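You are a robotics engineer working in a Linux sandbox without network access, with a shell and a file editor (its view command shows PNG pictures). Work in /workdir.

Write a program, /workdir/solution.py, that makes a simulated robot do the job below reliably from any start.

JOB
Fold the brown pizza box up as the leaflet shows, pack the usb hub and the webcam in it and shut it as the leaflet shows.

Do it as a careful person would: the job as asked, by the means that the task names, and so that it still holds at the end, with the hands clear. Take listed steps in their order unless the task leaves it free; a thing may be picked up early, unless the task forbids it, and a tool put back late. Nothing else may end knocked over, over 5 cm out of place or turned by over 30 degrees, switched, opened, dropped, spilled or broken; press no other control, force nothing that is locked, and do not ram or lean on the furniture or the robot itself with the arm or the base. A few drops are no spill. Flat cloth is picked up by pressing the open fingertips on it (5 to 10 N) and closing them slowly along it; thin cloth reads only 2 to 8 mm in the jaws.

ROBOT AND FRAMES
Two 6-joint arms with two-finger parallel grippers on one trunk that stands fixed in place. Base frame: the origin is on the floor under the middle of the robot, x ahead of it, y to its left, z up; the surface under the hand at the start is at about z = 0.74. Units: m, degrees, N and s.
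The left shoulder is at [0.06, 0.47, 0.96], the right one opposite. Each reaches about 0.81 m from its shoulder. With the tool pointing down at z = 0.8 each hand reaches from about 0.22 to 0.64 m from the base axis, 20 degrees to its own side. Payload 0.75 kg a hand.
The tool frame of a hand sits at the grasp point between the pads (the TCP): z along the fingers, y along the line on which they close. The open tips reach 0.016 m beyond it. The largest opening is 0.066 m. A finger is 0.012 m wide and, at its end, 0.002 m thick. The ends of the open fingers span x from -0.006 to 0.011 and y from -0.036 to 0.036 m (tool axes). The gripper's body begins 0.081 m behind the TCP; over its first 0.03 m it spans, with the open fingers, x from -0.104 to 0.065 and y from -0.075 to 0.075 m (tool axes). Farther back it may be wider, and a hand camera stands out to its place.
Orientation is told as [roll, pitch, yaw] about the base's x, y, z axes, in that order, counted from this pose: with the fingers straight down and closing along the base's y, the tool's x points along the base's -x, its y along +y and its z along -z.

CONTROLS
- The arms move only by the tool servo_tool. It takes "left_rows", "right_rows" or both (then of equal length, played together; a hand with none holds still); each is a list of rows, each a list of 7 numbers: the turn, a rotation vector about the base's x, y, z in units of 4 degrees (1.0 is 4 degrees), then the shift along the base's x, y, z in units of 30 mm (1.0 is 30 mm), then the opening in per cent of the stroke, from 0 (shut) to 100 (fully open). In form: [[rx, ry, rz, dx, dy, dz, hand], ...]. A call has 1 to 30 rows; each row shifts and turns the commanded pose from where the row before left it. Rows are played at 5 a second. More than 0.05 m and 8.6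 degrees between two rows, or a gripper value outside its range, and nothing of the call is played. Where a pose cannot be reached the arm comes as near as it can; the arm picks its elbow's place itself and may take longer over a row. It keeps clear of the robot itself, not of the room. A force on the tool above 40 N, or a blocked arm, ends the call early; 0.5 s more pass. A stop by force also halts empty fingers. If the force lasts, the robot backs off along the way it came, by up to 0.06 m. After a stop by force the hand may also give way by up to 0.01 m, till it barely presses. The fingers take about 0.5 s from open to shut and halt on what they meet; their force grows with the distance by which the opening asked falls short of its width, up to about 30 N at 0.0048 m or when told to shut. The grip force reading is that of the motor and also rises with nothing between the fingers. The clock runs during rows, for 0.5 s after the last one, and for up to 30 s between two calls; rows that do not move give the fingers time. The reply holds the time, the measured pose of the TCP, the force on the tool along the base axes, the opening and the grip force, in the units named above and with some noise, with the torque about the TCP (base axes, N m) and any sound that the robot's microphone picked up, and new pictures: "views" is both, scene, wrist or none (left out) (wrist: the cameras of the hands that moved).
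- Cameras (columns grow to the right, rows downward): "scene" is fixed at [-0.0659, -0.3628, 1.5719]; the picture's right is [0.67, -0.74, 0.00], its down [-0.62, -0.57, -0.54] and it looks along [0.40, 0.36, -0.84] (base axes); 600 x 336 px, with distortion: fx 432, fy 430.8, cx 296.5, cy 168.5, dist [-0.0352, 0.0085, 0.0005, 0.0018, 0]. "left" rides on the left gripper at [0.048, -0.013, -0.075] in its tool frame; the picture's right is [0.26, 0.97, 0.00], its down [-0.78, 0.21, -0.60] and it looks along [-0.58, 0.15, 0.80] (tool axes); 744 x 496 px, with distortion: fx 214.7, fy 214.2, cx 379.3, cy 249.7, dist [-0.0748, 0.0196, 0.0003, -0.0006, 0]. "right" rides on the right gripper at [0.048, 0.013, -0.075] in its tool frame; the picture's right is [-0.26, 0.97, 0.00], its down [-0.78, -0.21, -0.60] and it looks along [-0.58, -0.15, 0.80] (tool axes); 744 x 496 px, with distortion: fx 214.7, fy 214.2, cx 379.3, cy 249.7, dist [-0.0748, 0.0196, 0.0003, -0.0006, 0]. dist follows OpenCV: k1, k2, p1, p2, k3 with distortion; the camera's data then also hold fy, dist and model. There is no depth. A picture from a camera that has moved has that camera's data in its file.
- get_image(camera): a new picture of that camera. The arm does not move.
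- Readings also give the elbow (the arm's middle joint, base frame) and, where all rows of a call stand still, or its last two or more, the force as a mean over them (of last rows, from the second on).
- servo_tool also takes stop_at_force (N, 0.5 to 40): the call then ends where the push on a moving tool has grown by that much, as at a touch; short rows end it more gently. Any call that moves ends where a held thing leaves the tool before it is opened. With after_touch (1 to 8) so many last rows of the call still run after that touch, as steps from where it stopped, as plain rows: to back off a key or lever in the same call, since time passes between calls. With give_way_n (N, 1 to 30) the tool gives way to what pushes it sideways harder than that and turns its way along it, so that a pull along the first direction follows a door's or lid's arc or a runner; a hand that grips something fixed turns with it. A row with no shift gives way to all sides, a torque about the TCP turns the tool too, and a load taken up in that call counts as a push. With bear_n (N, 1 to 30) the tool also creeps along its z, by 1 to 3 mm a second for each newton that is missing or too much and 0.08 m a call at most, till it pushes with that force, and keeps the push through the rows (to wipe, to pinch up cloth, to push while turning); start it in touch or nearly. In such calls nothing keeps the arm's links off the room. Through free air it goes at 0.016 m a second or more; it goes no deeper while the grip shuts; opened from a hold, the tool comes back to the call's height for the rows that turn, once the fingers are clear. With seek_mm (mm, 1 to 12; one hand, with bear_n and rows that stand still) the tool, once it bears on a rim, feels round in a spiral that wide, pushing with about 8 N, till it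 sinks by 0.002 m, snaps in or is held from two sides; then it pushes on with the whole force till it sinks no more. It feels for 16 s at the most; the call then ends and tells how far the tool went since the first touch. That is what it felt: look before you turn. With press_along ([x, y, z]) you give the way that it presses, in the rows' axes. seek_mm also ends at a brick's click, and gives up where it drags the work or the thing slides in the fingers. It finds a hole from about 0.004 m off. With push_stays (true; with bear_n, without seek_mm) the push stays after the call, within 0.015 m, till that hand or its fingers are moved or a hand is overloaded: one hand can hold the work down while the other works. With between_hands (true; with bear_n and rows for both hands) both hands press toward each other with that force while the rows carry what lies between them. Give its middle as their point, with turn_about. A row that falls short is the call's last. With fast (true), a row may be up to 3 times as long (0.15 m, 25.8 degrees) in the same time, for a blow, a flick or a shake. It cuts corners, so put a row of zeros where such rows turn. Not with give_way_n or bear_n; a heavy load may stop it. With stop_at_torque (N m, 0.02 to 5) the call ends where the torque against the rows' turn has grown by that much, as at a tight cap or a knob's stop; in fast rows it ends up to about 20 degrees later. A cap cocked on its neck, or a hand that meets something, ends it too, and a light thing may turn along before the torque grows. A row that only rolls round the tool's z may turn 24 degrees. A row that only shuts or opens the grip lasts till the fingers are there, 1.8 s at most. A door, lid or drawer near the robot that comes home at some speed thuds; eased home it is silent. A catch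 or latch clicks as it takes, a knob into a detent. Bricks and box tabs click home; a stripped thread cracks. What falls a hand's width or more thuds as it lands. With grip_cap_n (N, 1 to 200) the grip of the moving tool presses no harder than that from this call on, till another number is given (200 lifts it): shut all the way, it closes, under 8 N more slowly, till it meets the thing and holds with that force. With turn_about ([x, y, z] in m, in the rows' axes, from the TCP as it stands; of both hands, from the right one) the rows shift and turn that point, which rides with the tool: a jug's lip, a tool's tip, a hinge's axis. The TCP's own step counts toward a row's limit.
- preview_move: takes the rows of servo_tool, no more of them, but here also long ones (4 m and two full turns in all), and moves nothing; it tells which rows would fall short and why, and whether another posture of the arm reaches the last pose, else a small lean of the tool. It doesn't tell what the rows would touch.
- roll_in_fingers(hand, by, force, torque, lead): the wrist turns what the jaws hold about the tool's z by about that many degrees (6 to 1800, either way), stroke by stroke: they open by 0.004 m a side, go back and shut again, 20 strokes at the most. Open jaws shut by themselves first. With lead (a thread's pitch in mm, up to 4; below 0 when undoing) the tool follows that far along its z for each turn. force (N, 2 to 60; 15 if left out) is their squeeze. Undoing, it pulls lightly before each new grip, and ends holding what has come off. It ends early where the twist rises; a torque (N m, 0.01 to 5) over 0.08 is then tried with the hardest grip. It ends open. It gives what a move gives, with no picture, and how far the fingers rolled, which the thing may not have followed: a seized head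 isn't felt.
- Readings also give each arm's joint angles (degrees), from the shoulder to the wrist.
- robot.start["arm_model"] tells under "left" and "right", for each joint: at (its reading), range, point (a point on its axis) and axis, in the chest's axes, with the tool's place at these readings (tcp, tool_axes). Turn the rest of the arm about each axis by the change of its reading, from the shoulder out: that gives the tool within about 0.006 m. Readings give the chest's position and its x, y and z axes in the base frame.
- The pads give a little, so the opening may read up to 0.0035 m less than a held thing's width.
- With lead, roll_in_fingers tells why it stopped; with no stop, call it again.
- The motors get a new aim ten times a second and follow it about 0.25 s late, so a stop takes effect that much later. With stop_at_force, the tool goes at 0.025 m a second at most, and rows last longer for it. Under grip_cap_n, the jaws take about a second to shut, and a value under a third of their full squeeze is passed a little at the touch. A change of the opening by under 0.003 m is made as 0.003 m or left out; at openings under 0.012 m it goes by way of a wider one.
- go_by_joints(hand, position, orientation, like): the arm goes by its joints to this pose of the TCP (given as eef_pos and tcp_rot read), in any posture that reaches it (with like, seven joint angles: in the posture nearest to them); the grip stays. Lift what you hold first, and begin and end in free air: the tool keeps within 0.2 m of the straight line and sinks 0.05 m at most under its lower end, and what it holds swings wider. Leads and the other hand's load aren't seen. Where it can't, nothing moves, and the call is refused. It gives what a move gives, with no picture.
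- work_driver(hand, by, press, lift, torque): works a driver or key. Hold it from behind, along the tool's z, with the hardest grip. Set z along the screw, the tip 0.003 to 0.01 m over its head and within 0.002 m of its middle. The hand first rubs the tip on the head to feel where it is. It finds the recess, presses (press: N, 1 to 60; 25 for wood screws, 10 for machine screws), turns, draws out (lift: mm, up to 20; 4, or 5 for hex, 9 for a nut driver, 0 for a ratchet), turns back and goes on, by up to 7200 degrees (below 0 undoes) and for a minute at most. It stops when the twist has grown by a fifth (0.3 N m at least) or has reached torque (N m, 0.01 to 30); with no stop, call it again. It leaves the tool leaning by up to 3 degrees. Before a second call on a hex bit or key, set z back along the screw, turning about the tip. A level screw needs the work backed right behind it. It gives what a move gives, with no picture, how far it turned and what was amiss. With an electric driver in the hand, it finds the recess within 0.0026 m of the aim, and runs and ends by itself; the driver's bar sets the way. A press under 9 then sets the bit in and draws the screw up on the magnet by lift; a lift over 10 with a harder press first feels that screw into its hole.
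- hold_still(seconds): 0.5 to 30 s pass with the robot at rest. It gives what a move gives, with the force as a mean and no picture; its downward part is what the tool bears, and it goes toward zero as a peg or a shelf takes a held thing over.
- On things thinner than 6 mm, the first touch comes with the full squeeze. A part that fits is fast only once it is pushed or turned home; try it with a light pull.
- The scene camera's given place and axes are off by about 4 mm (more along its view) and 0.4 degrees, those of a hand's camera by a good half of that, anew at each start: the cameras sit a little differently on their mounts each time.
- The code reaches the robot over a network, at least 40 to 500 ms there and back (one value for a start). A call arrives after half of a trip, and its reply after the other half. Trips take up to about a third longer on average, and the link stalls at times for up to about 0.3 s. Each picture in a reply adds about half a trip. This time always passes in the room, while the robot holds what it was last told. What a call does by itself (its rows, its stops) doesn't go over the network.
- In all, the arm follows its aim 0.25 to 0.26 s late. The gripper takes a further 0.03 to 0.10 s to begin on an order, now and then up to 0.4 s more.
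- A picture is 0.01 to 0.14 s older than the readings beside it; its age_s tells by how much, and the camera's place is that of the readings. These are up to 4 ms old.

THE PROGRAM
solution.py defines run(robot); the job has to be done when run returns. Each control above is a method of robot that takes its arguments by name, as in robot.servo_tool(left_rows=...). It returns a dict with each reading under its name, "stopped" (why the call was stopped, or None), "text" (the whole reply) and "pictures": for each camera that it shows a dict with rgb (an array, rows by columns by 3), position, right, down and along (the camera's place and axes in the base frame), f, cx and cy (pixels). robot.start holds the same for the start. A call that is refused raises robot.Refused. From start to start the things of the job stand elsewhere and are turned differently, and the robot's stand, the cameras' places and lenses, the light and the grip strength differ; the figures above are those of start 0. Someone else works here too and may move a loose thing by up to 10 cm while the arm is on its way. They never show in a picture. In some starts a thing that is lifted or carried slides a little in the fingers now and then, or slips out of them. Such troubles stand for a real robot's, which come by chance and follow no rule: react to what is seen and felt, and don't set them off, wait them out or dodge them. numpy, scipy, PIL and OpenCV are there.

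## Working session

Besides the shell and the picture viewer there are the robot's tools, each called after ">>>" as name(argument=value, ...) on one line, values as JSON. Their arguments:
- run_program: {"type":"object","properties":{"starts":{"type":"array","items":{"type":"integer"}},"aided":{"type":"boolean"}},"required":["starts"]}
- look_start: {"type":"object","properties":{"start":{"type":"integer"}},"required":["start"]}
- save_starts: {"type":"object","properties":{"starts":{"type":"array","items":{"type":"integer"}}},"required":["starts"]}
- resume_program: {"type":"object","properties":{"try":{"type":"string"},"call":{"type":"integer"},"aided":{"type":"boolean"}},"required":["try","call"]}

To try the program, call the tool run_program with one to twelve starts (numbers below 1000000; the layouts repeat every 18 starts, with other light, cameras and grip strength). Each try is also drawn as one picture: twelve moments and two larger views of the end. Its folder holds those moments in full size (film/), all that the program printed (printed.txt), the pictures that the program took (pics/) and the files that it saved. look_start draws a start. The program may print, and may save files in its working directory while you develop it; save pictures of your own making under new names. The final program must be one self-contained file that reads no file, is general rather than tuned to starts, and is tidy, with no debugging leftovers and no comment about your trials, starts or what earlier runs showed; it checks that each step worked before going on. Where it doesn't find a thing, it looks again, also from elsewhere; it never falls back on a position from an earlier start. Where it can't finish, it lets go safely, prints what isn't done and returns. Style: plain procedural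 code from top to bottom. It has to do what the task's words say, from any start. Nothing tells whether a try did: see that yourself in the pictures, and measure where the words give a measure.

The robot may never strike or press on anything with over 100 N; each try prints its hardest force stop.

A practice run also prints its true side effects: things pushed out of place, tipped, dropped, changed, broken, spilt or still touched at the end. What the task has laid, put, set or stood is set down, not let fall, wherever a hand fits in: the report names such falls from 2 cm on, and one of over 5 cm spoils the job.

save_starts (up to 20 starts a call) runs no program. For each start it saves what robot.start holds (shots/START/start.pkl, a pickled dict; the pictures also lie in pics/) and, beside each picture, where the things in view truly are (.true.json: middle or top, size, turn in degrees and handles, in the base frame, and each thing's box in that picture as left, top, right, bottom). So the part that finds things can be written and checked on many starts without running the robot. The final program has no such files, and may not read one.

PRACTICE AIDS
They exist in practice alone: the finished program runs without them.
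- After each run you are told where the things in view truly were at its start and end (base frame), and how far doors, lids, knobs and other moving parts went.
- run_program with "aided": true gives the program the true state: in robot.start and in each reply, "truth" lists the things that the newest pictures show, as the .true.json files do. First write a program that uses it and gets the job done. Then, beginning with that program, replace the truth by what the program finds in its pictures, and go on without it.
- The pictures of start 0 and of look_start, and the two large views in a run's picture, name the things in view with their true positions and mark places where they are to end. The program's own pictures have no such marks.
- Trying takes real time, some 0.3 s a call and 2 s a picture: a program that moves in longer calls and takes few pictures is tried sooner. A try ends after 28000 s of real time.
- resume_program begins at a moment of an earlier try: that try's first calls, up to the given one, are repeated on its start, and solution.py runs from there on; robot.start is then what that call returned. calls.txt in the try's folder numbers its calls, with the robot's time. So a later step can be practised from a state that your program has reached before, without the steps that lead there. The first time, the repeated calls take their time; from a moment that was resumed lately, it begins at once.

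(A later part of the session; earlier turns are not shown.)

View /workdir/my/a.png

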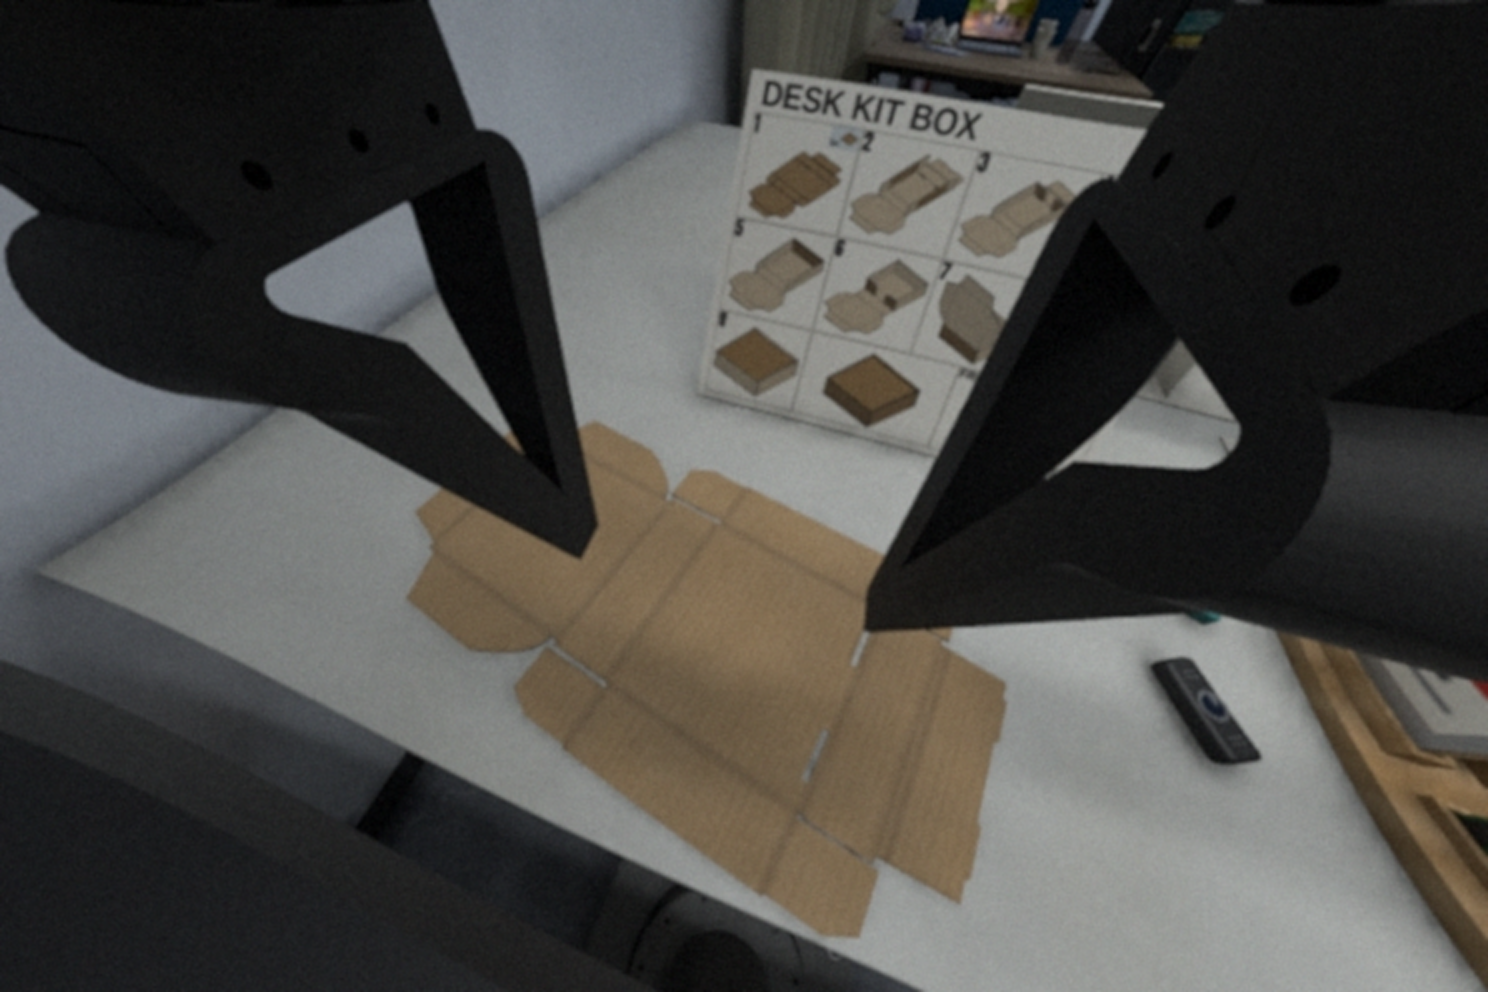

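```bash
mkdir -p /workdir/dev; cd /workdir; cat > dev/base0.py <<'EOF'
import math, pickle
import numpy as np
import cv2
from scipy.spatial.transform import Rotation as Rot

R0 = np.diag([-1.0, 1.0, -1.0])
def rpy(r, p, y):
    return Rot.from_euler('xyz', [r, p, y], degrees=True).as_matrix() @ R0
def to_rpy(R):
    return Rot.from_matrix(R @ R0).as_euler('xyz', degrees=True)
class S: pass
def init(robot):
    S.robot = robot; S.last = robot.start; S.cmd = {}; S.grip = {}
    for h in ('left', 'right'):
        S.cmd[h] = pose(h); S.grip[h] = 100.0 * min(1, robot.start[h + '_gripper_width'] / 0.066)
def pose(h, r=None):
    r = r or S.last
    return np.array(r[h + '_eef_pos'], float), rpy(*r[h + '_tcp_rot'])
def rows_to(h, p, R, grip=None, step=0.03, ang=7.0, n=None):
    p0, Ra = S.cmd[h]
    rv = Rot.from_matrix(R @ Ra.T).as_rotvec(degrees=True); d = np.array(p) - p0
    n = n or max(1, int(math.ceil(max(np.linalg.norm(d) / step, np.linalg.norm(rv) / ang))))
    g = S.grip[h] if grip is None else grip
    return [list(rv / n / 4) + list(d / n / 0.03) + [g] for _ in range(n)]
def go(h, p, R, grip=None, step=0.03, ang=7.0, views=None, **kw):
    rows = rows_to(h, p, R, grip, step, ang)
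    while rows:
        part, rows = rows[:30], rows[30:]
        a = {h + '_rows': part}
        if views and not rows: a['views'] = views
        S.last = S.robot.servo_tool(**a, **kw)
    S.cmd[h] = (np.array(p, float), R)
    if grip is not None: S.grip[h] = grip
    q, Q = pose(h)
    print(h, 'cmd', np.round(p, 4), np.round(to_rpy(R), 1), 'err mm', np.round((q - p) * 1000, 1), 'rot err', np.round(Rot.from_matrix(Q @ R.T).as_rotvec(degrees=True), 1), 'F', S.last[h + '_contact_force'], S.last['stopped'])
    return S.last
EOF
cat > dev/t1.py <<'EOF'
def run(robot):
    init(robot)
    go('right', (0.3, -0.35, 1.0), rpy(0, 0, 0))
    r = go('left', (0.40, 0.30, 1.0), rpy(0, -30, 0))
    print(r['text'])
    n = np.array([-0.81, 0, 0.59]); u = np.array([0.59, 0, 0.81]); c = np.array([0.655, 0.259, 0.873])
    for b in (0.10, 0.03, -0.03):
        ys = (0.15, 0.05, -0.05, -0.15)
        for y in (ys if b != 0.03 else ys[::-1]):
            go('left', c + n * 0.055 + u * b + [0, y, 0], rpy(0, -54, 0), views='wrist')
    go('left', (0.40, 0.30, 1.0), rpy(0, -30, 0))
    for y in (0.45, 0.3, 0.15, 0.0):
        go('left', (0.37, y, 0.86), rpy(0, 0, 0), views='wrist')
    go('left', (0.3, 0.45, 1.05), rpy(0, 0, 0), views='both')
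EOF
cat dev/base0.py dev/t1.py > solution.py
```

```text
(no output)
```

>>> run_program(starts=[16])

```text
start 16: the program ran to its end; ended at 39 s after 20 calls; force stops 0; side effects: none; picture: runs/003_start16/film.png
truly, at the start (base frame, m): brown pizza box middle [0.366, 0.171, 0.741], turned -14.0 degrees; usb hub middle [0.323, -0.109, 0.748], turned 130.0 degrees; brown pizza box inside top [0.367, 0.173, 0.743], turned -14.0 degrees; webcam middle [0.442, -0.08, 0.749], turned -71.0 degrees; brown pizza box back wall middle [0.392, 0.276, 0.741], turned to -0.0 degrees (shut 90.0, open 0.0); memory module middle [0.338, -0.248, 0.769], turned -90.0 degrees; brown pizza box right back ear middle [0.496, 0.25, 0.741], turned to 0.0 degrees (shut 90.0, open 0.0); hard disk middle [0.455, -0.248, 0.789], turned -90.0 degrees; brown pizza box left back ear middle [0.288, 0.3, 0.741], turned to 0.0 degrees (shut 90.0, open 0.0); brown pizza box right side middle [0.47, 0.146, 0.741], turned to -0.0 degrees (shut 90.0, open 0.0); brown pizza box inner wall middle [0.327, 0.011, 0.741], turned to 0.0 degrees (shut 90.0, open 0.0); brown pizza box lid middle [0.416, 0.375, 0.741], turned to 0.0 degrees (shut 90.0, open 0.0); brown pizza box left side middle [0.262, 0.197, 0.741], turned to -0.0 degrees (shut 90.0, open 0.0); wireless card middle [0.275, -0.27, 0.77], turned -90.0 degrees; brown pizza box wall top middle [0.334, 0.039, 0.741], turned to -0.0 degrees (shut 90.0, open 0.0); leaflet middle [0.655, 0.259, 0.873], turned -90.0 degrees
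truly, at the end (base frame, m): brown pizza box middle [0.366, 0.171, 0.741], turned -14.0 degrees; usb hub middle [0.323, -0.109, 0.748], turned 130.0 degrees; brown pizza box inside top [0.367, 0.173, 0.743], turned -14.0 degrees; webcam middle [0.442, -0.08, 0.749], turned -71.0 degrees; memory module middle [0.338, -0.292, 0.769], turned -90.0 degrees; wireless card middle [0.275, -0.27, 0.77], turned -90.0 degrees; heat sink middle [0.267, -0.39, 0.753], turned -90.0 degrees; memory module middle [0.338, -0.248, 0.769], turned -90.0 degrees; hard disk middle [0.455, -0.292, 0.789], turned -90.0 degrees; slotted holder middle [0.388, -0.27, 0.754], turned -90.0 degrees; cooling fan middle [0.265, -0.462, 0.746], turned -90.0 degrees; hard disk middle [0.455, -0.248, 0.789], turned -90.0 degrees; brown pizza box left lid wing middle [0.323, 0.401, 0.741], turned to 0.0 degrees (shut 90.0, open 0.0); server case middle [0.43, -0.47, 0.757], turned -90.0 degrees; brown pizza box lid middle [0.416, 0.375, 0.741], turned to 0.0 degrees (shut 90.0, open 0.0); brown pizza box lid flap middle [0.439, 0.469, 0.741], turned to 0.0 degrees (shut 90.0, open 0.0)
truly, parts that move: brown pizza box back wall turns from 90 (shut) to 0 (open) degrees: -0 at the start, -0 to -0 on the way, -0 at the end; brown pizza box right back ear turns from 90 (shut) to 0 (open) degrees: 0 at the start, 0 to 0 on the way, 0 at the end; brown pizza box left back ear turns from 90 (shut) to 0 (open) degrees: 0 at the start, 0 to 0 on the way, 0 at the end; brown pizza box right side turns from 90 (shut) to 0 (open) degrees: -0 at the start, -0 to -0 on the way, -0 at the end; brown pizza box inner wall turns from 90 (shut) to 0 (open) degrees: 0 at the start, 0 to 0 on the way, 0 at the end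; brown pizza box lid turns from 90 (shut) to 0 (open) degrees: 0 at the start, 0 to 0 on the way, 0 at the end; brown pizza box left side turns from 90 (shut) to 0 (open) degrees: -0 at the start, -0 to -0 on the way, -0 at the end; brown pizza box wall top turns from 90 (shut) to 0 (open) degrees: -0 at the start, -0 to -0 on the way, -0 at the end
ght_moment: [-0.11, 0.11, 0.02]
right_gripper_width: 0.066
right_gripper_force: 0.1
right_joint angles: [26.4, -16.0, 0.0, 117.8, 0.5, 78.3, 26.3]
right_elbow: [0.0372, -0.4811, 1.265]
left joints allow a turn about the tool's z of: [220.0, -130.0]
chest position: [0.0002, 0.0001, 0.96]
chest axes: [[1.0, 0.0, 0.0], [0.0, 1.0, 0.0], [0.0, 0.0, 1.0]]
left cmd [0.6695 0.409  0.9864] [  0. -54.   0.] err mm [-5.3  0.7 -4.7] rot err [ 0.1  0.9 -0.5] F [-7.9, 1.6, -0.1] None
left cmd [0.6695 0.309  0.9864] [  0. -54.   0.] err mm [-4.5 -0.4 -4. ] rot err [-0.4  0.2 -0.8] F [-8.7, 3.5, 0.8] None
left cmd [0.6695 0.209  0.9864] [  0. -54.   0.] err mm [-4.5 -0.  -6.3] rot err [ 0.   0.4 -0.8] F [-9.2, 6.3, 0.0] None
left cmd [0.6695 0.109  0.9864] [  0. -54.   0.] err mm [-3.   1.2 -5.7] rot err [ 0.3  0.2 -0.6] F [-12.4, 10.7, -0.9] None
left cmd [0.6282 0.109  0.9298] [  0. -54.   0.] err mm [ -2.6   1.9 -23.2] rot err [ 1.1  1.4 -0.1] F [11.4, -11.1, -3.9] None
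left cmd [0.6282 0.209  0.9298] [  0. -54.   0.] err mm [ -1.1   3.  -17.2] rot err [0.7 1.1 0.1] F [10.3, -6.4, -3.3] None
left cmd [0.6282 0.309  0.9298] [  0. -54.   0.] err mm [ -1.1   2.1 -14.4] rot err [0.2 1.1 0. ] F [8.8, -4.3, -4.1] None
left cmd [0.6282 0.409  0.9298] [  0. -54.   0.] err mm [ -0.8   2.3 -13.1] rot err [-0.1  1.1  0. ] F [9.3, -1.0, -5.4] None
left cmd [0.5928 0.409  0.8812] [  0. -54.   0.] err mm [-1.7  1.9 -4.5] rot err [-0.7  0.6  0. ] F [4.5, -0.5, -0.8] None
left cmd [0.5928 0.309  0.8812] [  0. -54.   0.] err mm [-5.5 -0.7 -1.5] rot err [-0.1  0.2 -0.9] F [-6.6, 3.1, 1.7] None
left cmd [0.5928 0.209  0.8812] [  0. -54.   0.] err mm [-4.7  0.1 -2.3] rot err [ 0.   0.1 -0.8] F [-5.6, 4.2, 1.6] None
left cmd [0.5928 0.109  0.8812] [  0. -54.   0.] err mm [-3.9  1.2 -4.2] rot err [ 0.2 -0.  -0.7] F [-6.8, 7.1, 2.3] None
left cmd [0.4 0.3 1. ] [  0. -30.   0.] err mm [ 0.4 -2.3 -1.4] rot err [-0.  -0.1 -0.5] F [6.1, -3.8, -0.5] None
left cmd [0.37 0.45 0.86] [0. 0. 0.] err mm [-1.3  0.1  5.5] rot err [-0.6 -1.  -0.2] F [-0.5, 0.6, 0.5] None
left cmd [0.37 0.3  0.86] [0. 0. 0.] err mm [-5.7  2.4  2.7] rot err [-0.4 -0.1 -0.1] F [-6.2, 3.2, 0.0] None
left cmd [0.37 0.15 0.86] [0. 0. 0.] err mm [-3.5  2.8  0.5] rot err [-0.1 -0.1 -0.1] F [-4.9, 6.3, 0.7] None
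left cmd [0.37 0.   0.86] [0. 0. 0.] err mm [-4.5  3.  -2.2] rot err [ 0.2 -0.1 -0.2] F [-6.9, 10.7, -0.9] None
left cmd [0.3  0.45 1.05] [0. 0. 0.] err mm [-1.5 -0.4 -1.4] rot err [-0.3  0.7  0.1] F [0.7, 0.1, -4.1] None
```

```bash
cd /workdir; ls runs/003_start16 runs/003_start16/pics runs/003_start16/film; head -30 runs/003_start16/printed.txt; cat runs/003_start16/calls.txt
```

```text
runs/003_start16:
calls.txt
film
film.png
pics
printed.txt
solution.py

runs/003_start16/film:
00_0s.png
01_7s.png
02_7s.png
03_13s.png
04_19s.png
05_19s.png
06_27s.png
07_27s.png
08_33s.png
09_39s.png
10_39s.png
11_39s.png

runs/003_start16/pics:
000_left.json
000_left.png
000_right.json
000_right.png
000_scene.json
000_scene.png
003_left.json
003_left.png
005_left.json
005_left.png
006_left.json
006_left.png
007_left.json
007_left.png
008_left.json
008_left.png
010_left.json
010_left.png
011_left.json
011_left.png
012_left.json
012_left.png
013_left.json
013_left.png
015_left.json
015_left.png
016_left.json
016_left.png
017_left.json
017_left.png
020_left.json
020_left.png
021_left.json
021_left.png
022_left.json
022_left.png
024_left.json
024_left.png
025_left.json
025_left.png
025_scene.json
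025_scene.png
right cmd [ 0.3  -0.35  1.  ] [0. 0. 0.] err mm [0.1 1.  4.3] rot err [ 0.3  0.1 -0. ] F [5.7, 3.2, 2.4] None
left cmd [0.4 0.3 1. ] [  0. -30.   0.] err mm [-0.6 -2.4 -1.3] rot err [ 0.1  0.8 -0.1] F [5.4, -4.4, 1.1] None
clock: 4.2
left_eef_pos: [0.3994, 0.2976, 0.9987]
left_tcp_rot: [0.1, -29.2, -0.1]
left_contact_force: [5.4, -4.4, 1.1]
left_moment: [0.05, 0.17, 0.1]
left_gripper_width: 0.066
left_gripper_force: 0.1
left_joint angles: [35.5, -9.0, 0.0, 117.0, -21.8, 49.7, 46.4]
left_elbow: [0.07, 0.463, 1.266]
right_eef_pos: [0.2997, -0.3493, 1.0038]
right_tcp_rot: [0.4, 0.2, -0.1]
right_contact_force: [5.8, 4.2, 2.0]
right_moment: [-0.11, 0.11, 0.02]
right_gripper_width: 0.066
right_gripper_force: 0.1
right_joint angles: [26.4, -16.0, 0.0, 117.8, 0.5, 78.3, 26.3]
right_elbow: [0.0372, -0.4811, 1.265]
left joints allow a turn about the tool's z of: [220.0, -130.0]
chest position: [0.0002, 0.0001, 0.96]
chest axes: [[1.0, 0.0, 0.0], [0.0, 1.0, 0.0], [0.0, 0.0, 1.0]]
left cmd [0.6695 0.409  0.9864] [  0. -54.   0.] err mm [-5.3  0.7 -4.7] rot err [ 0.1  0.9 -0.5] F [-7.9, 1.6, -0.1] None
left cmd [0.6695 0.309  0.9864] [  0. -54.   0.] err mm [-4.5 -0.4 -4. ] rot err [-0.4  0.2 -0.8] F [-8.7, 3.5, 0.8] None
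left cmd [0.6695 0.209  0.9864] [  0. -54.   0.] err mm [-4.5 -0.  -6.3] rot err [ 0.   0.4 -0.8] F [-9.2, 6.3, 0.0] None
left cmd [0.6695 0.109  0.9864] [  0. -54.   0.] err mm [-3.   1.2 -5.7] rot err [ 0.3  0.2 -0.6] F [-12.4, 10.7, -0.9] None
left cmd [0.6282 0.109  0.9298] [  0. -54.   0.] err mm [ -2.6   1.9 -23.2] rot err [ 1.1  1.4 -0.1] F [11.4, -11.1, -3.9] None
left cmd [0.6282 0.209  0.9298] [  0. -54.   0.] err mm [ -1.1   3.  -17.2] rot err [0.7 1.1 0.1] F [10.3, -6.4, -3.3] None
left cmd [0.6282 0.309  0.9298] [  0. -54.   0.] err mm [ -1.1   2.1 -14.4] rot err [0.2 1.1 0. ] F [8.8, -4.3, -4.1] None
left cmd [0.6282 0.409  0.9298] [  0. -54.   0.] err mm [ -0.8   2.3 -13.1] rot err [-0.1  1.1  0. ] F [9.3, -1.0, -5.4] None
1 2.5 s servo_tool
2 4.2 s servo_tool
3 6.8 s servo_tool
4 8.4 s servo_tool
5 10.0 s servo_tool
6 11.6 s servo_tool
7 13.1 s servo_tool
8 14.7 s servo_tool
9 16.3 s servo_tool
10 17.9 s servo_tool
11 19.3 s servo_tool
12 20.9 s servo_tool
13 22.5 s servo_tool
14 24.1 s servo_tool
15 26.9 s servo_tool
16 29.0 s servo_tool
17 31.1 s servo_tool
18 32.8 s servo_tool
19 34.6 s servo_tool
20 38.8 s servo_tool
```

View /workdir/runs/003_start16/film.png

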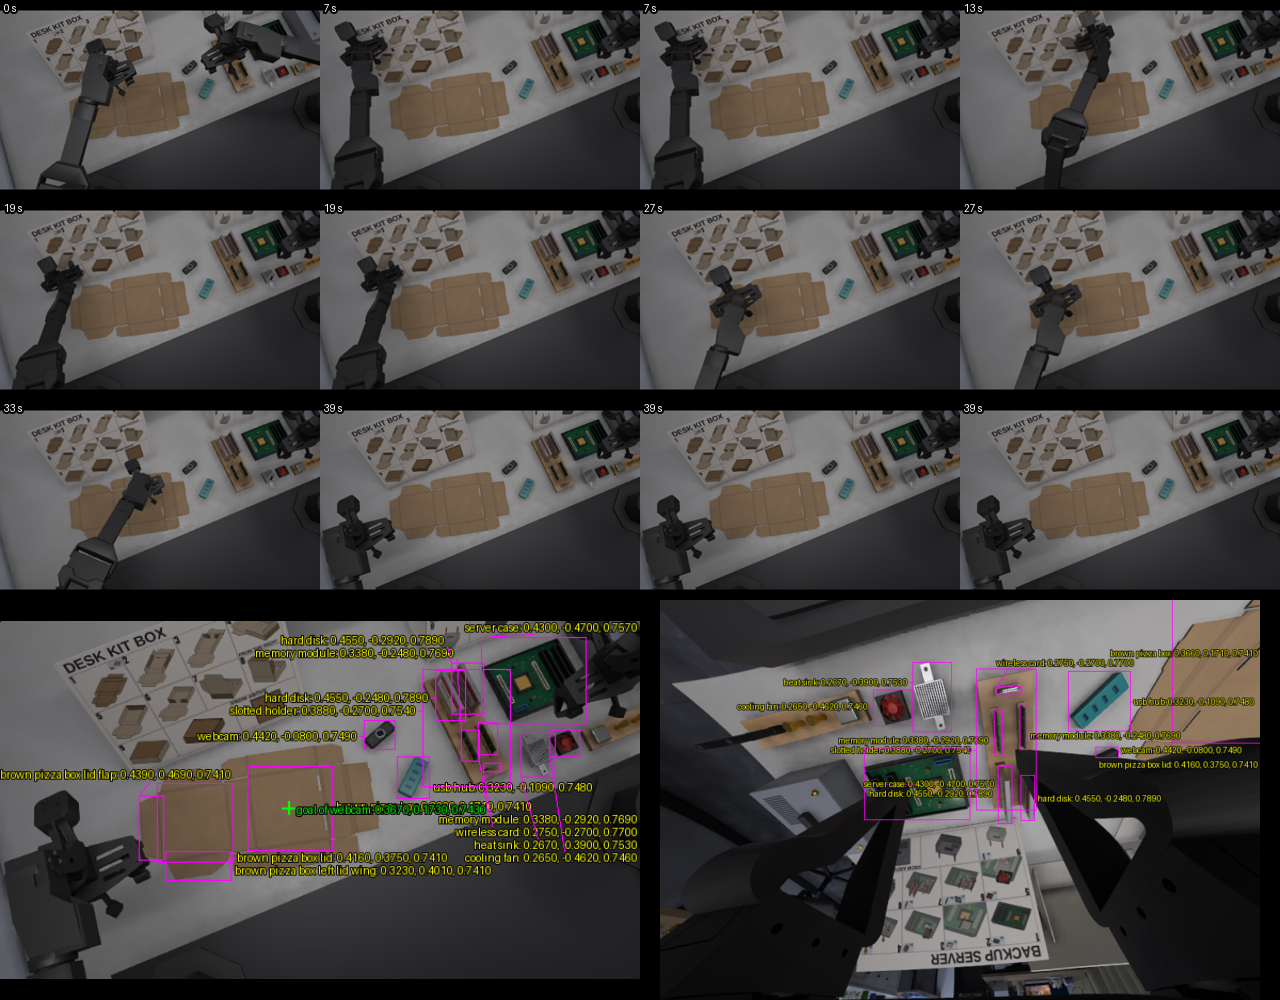

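```bash
cd /workdir; cat > dev/vis.py <<'EOF'
import json, numpy as np, cv2
def load(path):
    c = json.load(open(path + '.json'))
    c = {k: (np.array(v, float) if isinstance(v, list) else v) for k, v in c.items()}
    c['rgb'] = cv2.imread(path + '.png')[:, :, ::-1].copy()
    return c
def project(c, P):
    d = np.asarray(P, float) - c['position']
    z = d @ c['along']; zz = np.maximum(z, 1e-4)
    x = d @ c['right'] / zz; y = d @ c['down'] / zz
    k1, k2, p1, p2, k3 = c['dist']; r2 = x * x + y * y
    s = 1 + k1 * r2 + k2 * r2 ** 2 + k3 * r2 ** 3
    u = x * s + 2 * p1 * x * y + p2 * (r2 + 2 * x * x); v = y * s + p1 * (r2 + 2 * y * y) + 2 * p2 * x * y
    out = np.stack([c['f'] * u + c['cx'], c['fy'] * v + c['cy']], -1)
    out[(z < 1e-3) | (r2 > 9)] = -1e4
    return out
def rectify(c, o, a, b, na, nb):
    # pixel (i,j) -> o + a*j + b*i
    j, i = np.meshgrid(np.arange(na), np.arange(nb))
    P = np.array(o) + j[..., None] * np.array(a) + i[..., None] * np.array(b)
    uv = project(c, P).astype(np.float32)
    return cv2.remap(c['rgb'], uv[..., 0], uv[..., 1], cv2.INTER_CUBIC)
EOF
python3 -c "
import sys; sys.path.insert(0,'dev')
from vis import *
n = np.array([-0.81, 0, 0.59]); u = np.array([0.59, 0, 0.81]); c = np.array([0.655, 0.259, 0.873])
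ids=['003','005','006','007','013','012','011','010','015','016','017','020']
import glob,os
fs=sorted(glob.glob('runs/003_start16/pics/*_left.json'))[1:13]
ims=[]
for f in fs:
    cam=load(f[:-5]); p=cam['position']; foot=p-n*((p-c)@n); s=0.0003
    o=foot+u*0.075+np.array([0,0.09,0])
    im=rectify(cam,o,[0,-s,0],-u*s,600,450); ims.append(np.clip(im*1.5,0,255).astype(np.uint8))
ims[4:8]=ims[4:8][::-1]
cv2.imwrite('my/leaf.png',np.vstack([np.hstack(ims[i*4:i*4+4]) for i in range(3)])[:,:,::-1])
"
```

```text
(no output)
```

View /workdir/my/leaf.png

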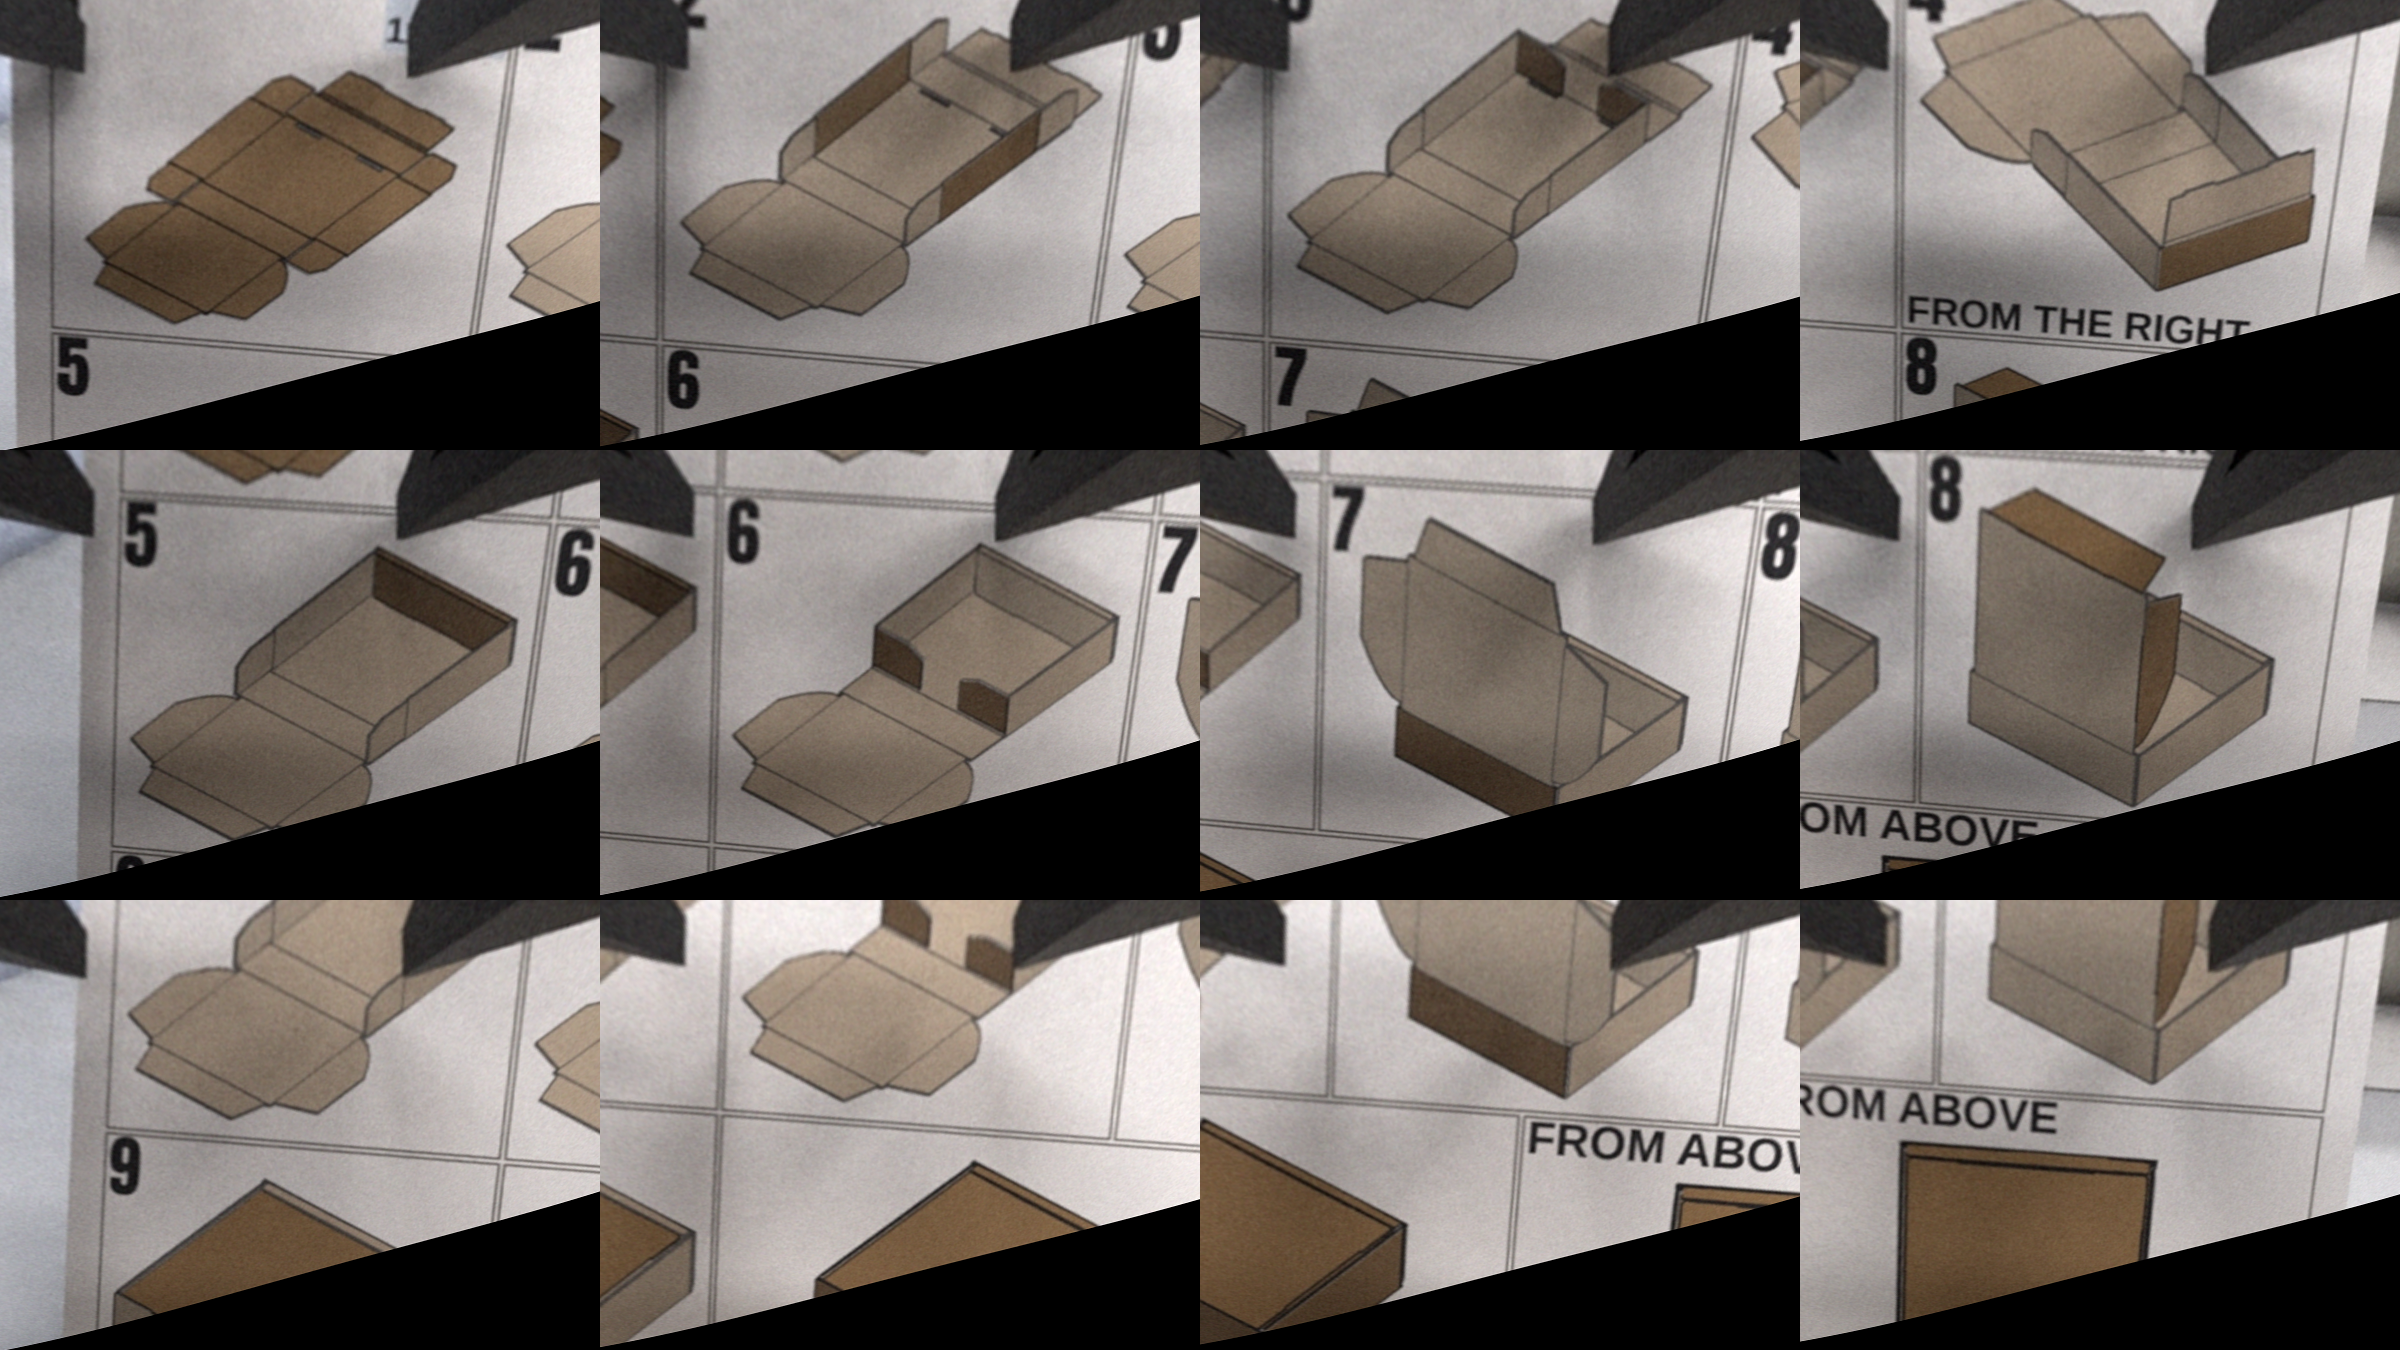

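```bash
cd /workdir; python3 -c "
import sys; sys.path.insert(0,'dev')
from vis import *
import glob
fs=sorted(glob.glob('runs/003_start16/pics/*_left.json'))[13:17]
ims=[]
a=np.radians(-14); X=np.array([np.cos(a),np.sin(a),0]); Y=np.array([-np.sin(a),np.cos(a),0]); c=np.array([0.366,0.171,0.743])
for f in fs:
    cam=load(f[:-5]); s=0.0006
    im=rectify(cam,c+X*0.16+Y*0.36,-Y*s,-X*s,980,540); ims.append(np.clip(im*1.4,0,255).astype(np.uint8))
cv2.imwrite('my/a.png',np.vstack([np.hstack(ims[i*2:i*2+2]) for i in range(2)])[:,:,::-1])
"; pip list 2>/dev/null | head -50; which gcc g++ cc
```

```text
which: no gcc in (/usr/local/sbin:/usr/local/bin:/usr/sbin:/usr/bin:/sbin:/bin)
which: no g++ in (/usr/local/sbin:/usr/local/bin:/usr/sbin:/usr/bin:/sbin:/bin)
which: no cc in (/usr/local/sbin:/usr/local/bin:/usr/sbin:/usr/bin:/sbin:/bin)
```

View /workdir/my/a.png

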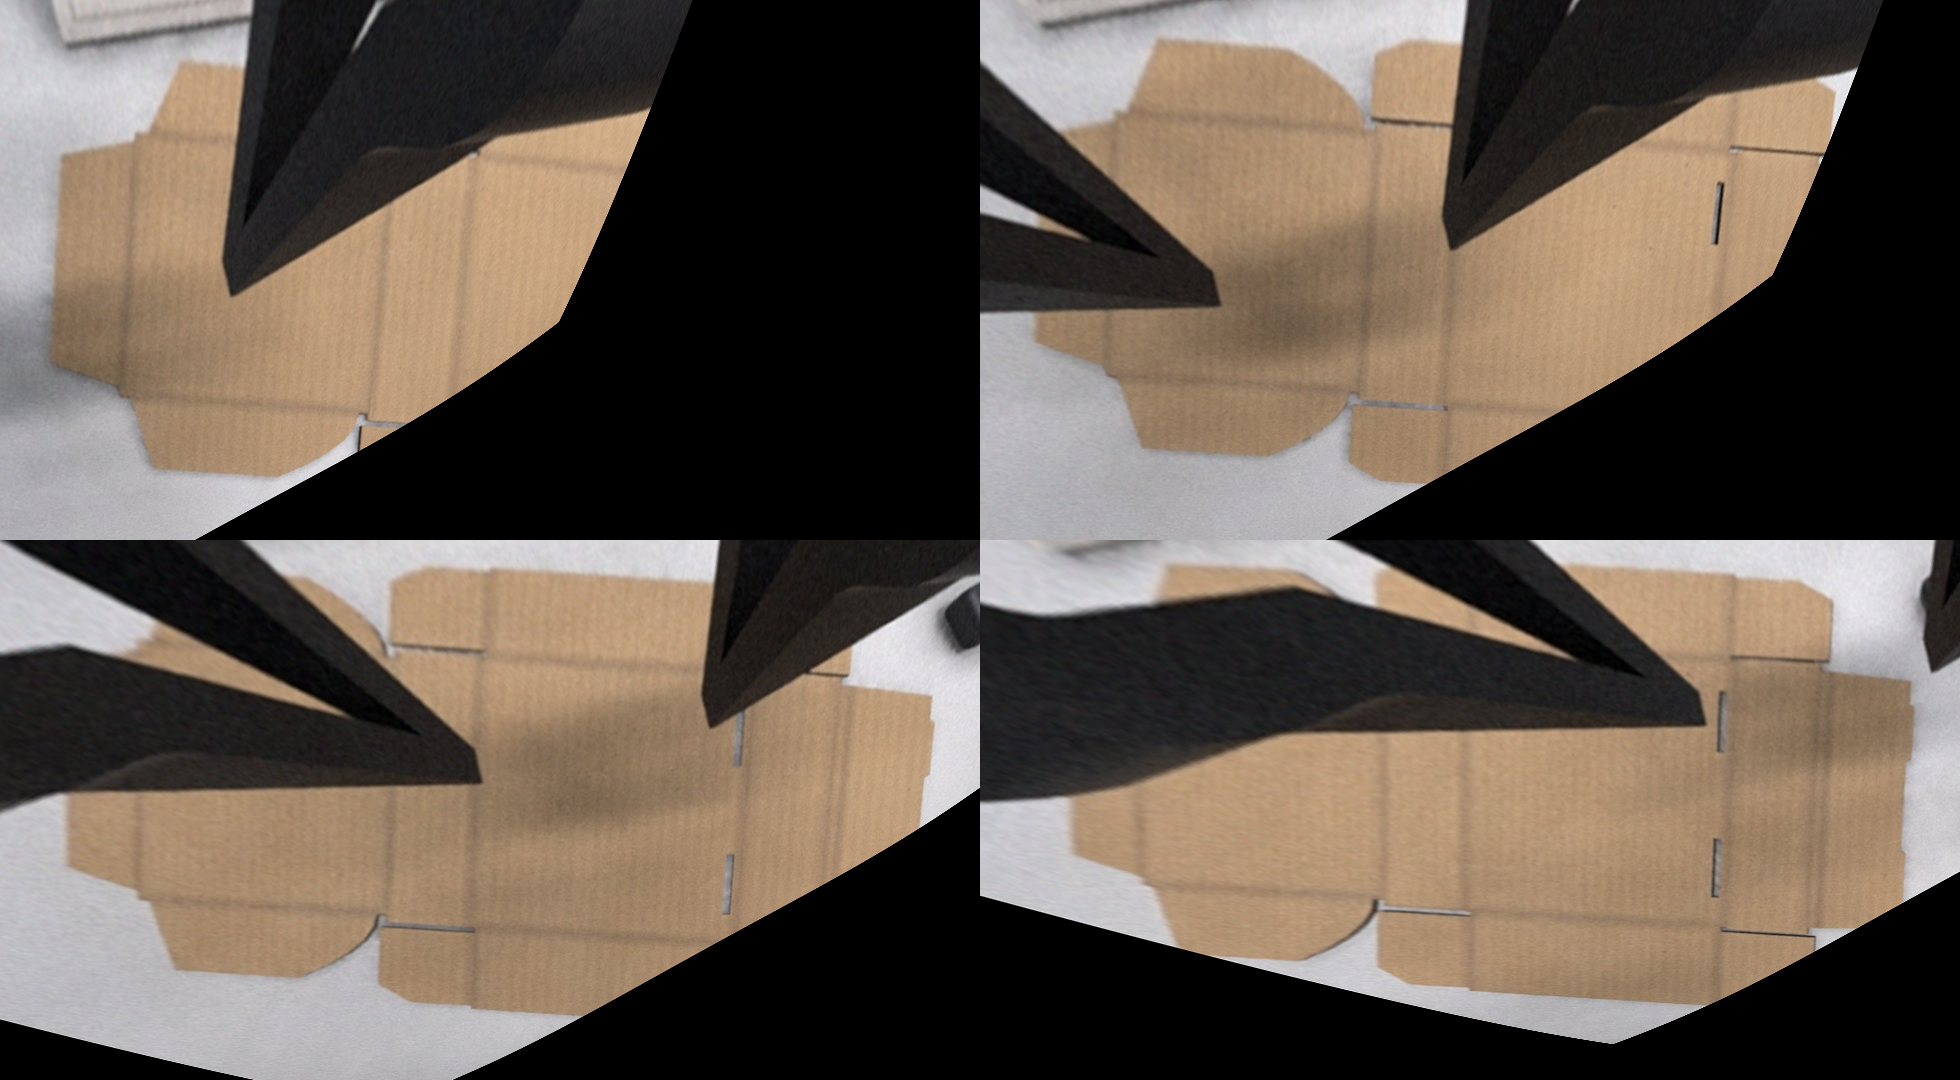

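```bash
cd /workdir; python3 -c "
import json,glob,numpy as np
from collections import defaultdict
acc=defaultdict(lambda: defaultdict(list))
for s in range(18):
    seen={}
    for f in glob.glob(f'shots/{s}/pics/*.true.json'):
        for t in json.load(open(f))['things']: seen[t['name']]=t
    b=seen['brown pizza box']; a=np.radians(b['yaw']); c=np.array(b['centre'])
    R=np.array([[np.cos(a),-np.sin(a),0],[np.sin(a),np.cos(a),0],[0,0,1]])
    for n,t in seen.items():
        if 'pizza' in n:
            for k in ('centre','pivot','top'):
                if k in t: acc[n][k].append(R.T@(np.array(t[k])-c))
            if 'handles' in t: acc[n]['h'].append(R.T@(np.array(t['handles'][0])-c))
for n in sorted(acc):
    print(n[16:].ljust(18),{k:(np.round(np.mean(v,0)[:2]*1000,1).tolist(),len(v),round(float(np.std(v,0).max()*1000),1)) for k,v in acc[n].items()})
"; python3 -m pip list 2>/dev/null | head -40; python3 -c "import matplotlib; print(matplotlib.__version__)"; python3 --version
```

```text
                   {'centre': ([0.0, 0.0], 18, 0.0)}
back wall          {'centre': ([0.1, 107.4], 17, 0.7), 'pivot': ([-0.0, 81.8], 17, 0.4)}
front wall         {'centre': ([0.1, -107.3], 16, 0.6), 'pivot': ([0.1, -81.6], 16, 0.5)}
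inner wall         {'centre': ([0.2, -164.6], 14, 0.7), 'pivot': ([0.1, -139.3], 14, 0.7), 'h': ([0.1, -181.6], 14, 0.8)}
inside             {'top': ([0.1, 1.8], 18, 0.4)}
left back ear      {'centre': ([-107.0, 106.7], 14, 0.7), 'pivot': ([-107.9, 78.0], 14, 0.5), 'h': ([-96.8, 128.7], 14, 0.8)}
left front ear     {'centre': ([-106.9, -107.7], 13, 0.6), 'pivot': ([-107.7, -78.3], 13, 0.6), 'h': ([-96.6, -130.1], 13, 0.5)}
left lid wing      {'centre': ([-96.3, 212.6], 5, 1.2), 'pivot': ([-76.7, 209.4], 5, 1.2), 'h': ([-111.4, 224.4], 5, 1.2)}
left side          {'centre': ([-107.1, -0.1], 14, 0.6), 'pivot': ([-81.4, 0.0], 14, 0.5)}
lid                {'centre': ([0.3, 209.4], 6, 1.2), 'pivot': ([0.3, 132.6], 6, 0.8)}
lid flap           {'centre': ([-0.9, 306.5], 2, 0.4), 'pivot': ([-0.8, 285.8], 2, 0.9), 'h': ([-0.7, 320.3], 2, 0.8)}
right back ear     {'centre': ([107.3, 106.9], 10, 0.6), 'pivot': ([107.8, 78.1], 10, 0.8), 'h': ([102.9, 128.8], 10, 0.7)}
right front ear    {'centre': ([107.1, -107.4], 9, 0.7), 'pivot': ([107.9, -78.1], 9, 0.7), 'h': ([102.9, -130.1], 9, 0.6)}
right lid wing     {'centre': ([97.0, 212.2], 6, 1.3), 'pivot': ([77.3, 209.4], 6, 1.2), 'h': ([112.3, 224.1], 6, 1.2)}
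right side         {'centre': ([107.2, -0.1], 14, 0.8), 'pivot': ([81.5, -0.0], 14, 0.5)}
wall top           {'centre': ([0.2, -136.1], 12, 0.5), 'pivot': ([0.4, -132.5], 12, 0.6)}
Python 3.13.15Traceback (most recent call last):
  File "<string>", line 1, in <module>
    import matplotlib; print(matplotlib.__version__)
    ^^^^^^^^^^^^^^^^^
ModuleNotFoundError: No module named 'matplotlib'
```

```bash
cd /workdir; cat > dev/fit0.py <<'EOF'
import sys; sys.path.insert(0,'dev')
from vis import *
import glob
from scipy.optimize import least_squares
from scipy.spatial.transform import Rotation as Rot
from scipy.ndimage import map_coordinates, gaussian_filter
def moved(cam,x):
    c=dict(cam); R=Rot.from_rotvec(x[:3]).as_matrix()
    for k in ('right','down','along'): c[k]=R@cam[k]
    c['position']=cam['position']+x[3:]; return c
# creases only, dark line centres
cre=[((-78,81.5),(78,81.5)),((-78,132.6),(78,132.6)),((-68,286.2),(68,286.2)),((81.5,-75),(81.5,75)),((-81.5,-75),(-81.5,75)),((77,140),(77,280)),((-77,140),(-77,280)),((-20,-81.5),(20,-81.5)),((-75,-136),(75,-136)),
((88,78),(128,78)),((-88,78),(-128,78)),((88,-78),(128,-78)),((-88,-78),(-128,-78))]
a=np.radians(-14); X=np.array([np.cos(a),np.sin(a),0]); Y=np.array([-np.sin(a),np.cos(a),0]); c0=np.array([0.366,0.171,0.743])
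W=lambda p:c0+np.asarray(p)[...,:1]*X/1000+np.asarray(p)[...,1:2]*Y/1000
fs=sorted(glob.glob('runs/003_start16/pics/*_left.json'))[13:17]
# hand-read crease crossings in the rectified views (px) and their model places
obs=[[((134,134),(77,286.2)),((123,396),(-77,286.2)),((371,418),(-81.5,132.6)),((476,152),(81.5,81.5)),((387,190),(55,132.6))],
[((1117,112),(77,286.2)),((1107,375),(-77,286.2)),((1363,398),(-79,132.6)),((1447,404),(-81.5,81.5)),((1727,152),(81.5,-81.5)),((1379,124),(79,132.6))],
[((139,898),(-77,286.2)),((387,921),(-81,132.6)),((470,927),(-81.5,81.5)),((482,657),(81.5,81.5)),((395,650),(81,132.6)),((846,682),(80,-136))],
[((1382,908),(-81,132.6)),((1464,911),(-81.5,81.5)),((1722,929),(-81.5,-81.5)),((1729,661),(81.5,-81.5)),((1823,668),(80,-136)),((1143,882),(-77,286.2))]]
ims=[];cams=[]
for k,f in enumerate(fs):
    cam=load(f[:-5]); s=0.0006
    px=np.array([o[0] for o in obs[k]],float)-[980*(k%2),540*(k//2)]
    uv=project(cam,c0+X*0.16+Y*0.36-Y*s*px[:,:1]-X*s*px[:,1:])
    M=W(np.array([o[1] for o in obs[k]],float))
    r=least_squares(lambda x:np.r_[(project(moved(cam,x),M)-uv).ravel(),x[:3]*10,x[3:]*50],np.zeros(6)); x=r.x
    g=gaussian_filter(cam['rgb'].astype(float).sum(2),1.0); rg=gaussian_filter(cam['rgb'][...,0].astype(float),1)
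    for it in range(5):
        c=moved(cam,x); P=[];N=[];T=[]
        for p,q in cre:
            p=np.array(p,float);q=np.array(q,float);n=int(np.linalg.norm(q-p)/2); d=(q-p)/np.linalg.norm(q-p); nn=np.array([-d[1],d[0]])
            for i in range(0,n-5,5):
                pts=p+(q-p)*(np.arange(i,i+6)/n)[:,None]; off=np.arange(-7,7.01,0.25)
                G=W(pts[:,None]+off[None,:,None]*nn); uv_=project(c,G)
                if uv_.min()<2 or uv_[...,0].max()>741 or uv_[...,1].max()>493: continue
                if map_coordinates(rg,[uv_[...,1],uv_[...,0]],order=1).min()<50: continue
                pr=map_coordinates(g,[uv_[...,1],uv_[...,0]],order=1).mean(0); pr=pr-np.polyval(np.polyfit(off,pr,1),off); pr=gaussian_filter(pr,3)
                j=np.argmin(pr); m=pts.mean(0); t=project(c,W(np.array([m+off[j]*nn,m+off[j]*nn+d])))
                e=t[1]-t[0]; e/=np.linalg.norm(e); P.append(W(m));N.append([-e[1],e[0]]);T.append(t[0])
        P,N,T=map(np.array,(P,N,T))
        r=least_squares(lambda x:np.r_[((project(moved(cam,x),P)-T)*N).sum(1),x[:3]*5,x[3:]*50],x,loss='cauchy',f_scale=0.5); x=r.x
    print(len(P),np.degrees(x[:3]).round(2),(x[3:]*1000).round(1),np.median(abs(r.fun)))
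    c=moved(cam,x); s=0.00025
    im=rectify(c,c0+X*0.15+Y*0.34,-Y*s,-X*s,2200,1200); ims.append(im); cams.append(c)
np.save('my/rect.npy',np.array(ims))
import pickle; pickle.dump(cams,open('my/cams.pkl','wb'))
# best-view mosaic
j,i=np.meshgrid(np.arange(2200),np.arange(1200)); Yc=340-j*0.25
w=[]
for im,yc in zip(ims,(290,150,0,-140)):
    ok=cv2.erode((cv2.GaussianBlur(im[...,0],(0,0),3)>45).astype(np.uint8),np.ones((31,31)))
    w.append(cv2.GaussianBlur(ok.astype(np.float32),(0,0),5)*np.exp(-((Yc-yc)/70)**2)+1e-30)
w=np.array(w); out=(np.array(ims)*w[...,None]).sum(0)/w.sum(0)[...,None]
out=np.clip(out*1.4,0,255).astype(np.uint8)[:,:,::-1].copy()
for y in range(-200,341,20):
    u=int((340-y)*4); cv2.line(out,(u,0),(u,15),(0,0,255),1); cv2.putText(out,str(y),(u-15,30),0,0.5,(0,0,255),1)
cv2.imwrite('my/a.png',out)
EOF
python3 dev/fit0.py
```

```text
61 [-1.14  2.36  3.69] [9.2 0.1 3.5] 0.21122522145566575
69 [0.06 2.49 3.9 ] [8.2 0.2 3.7] 0.20095672918724197
79 [0.73 2.67 3.81] [9.1 0.3 3.5] 0.2137725602790545
81 [0.9  2.07 3.41] [7.1 2.7 3.4] 0.2215000615225089
```

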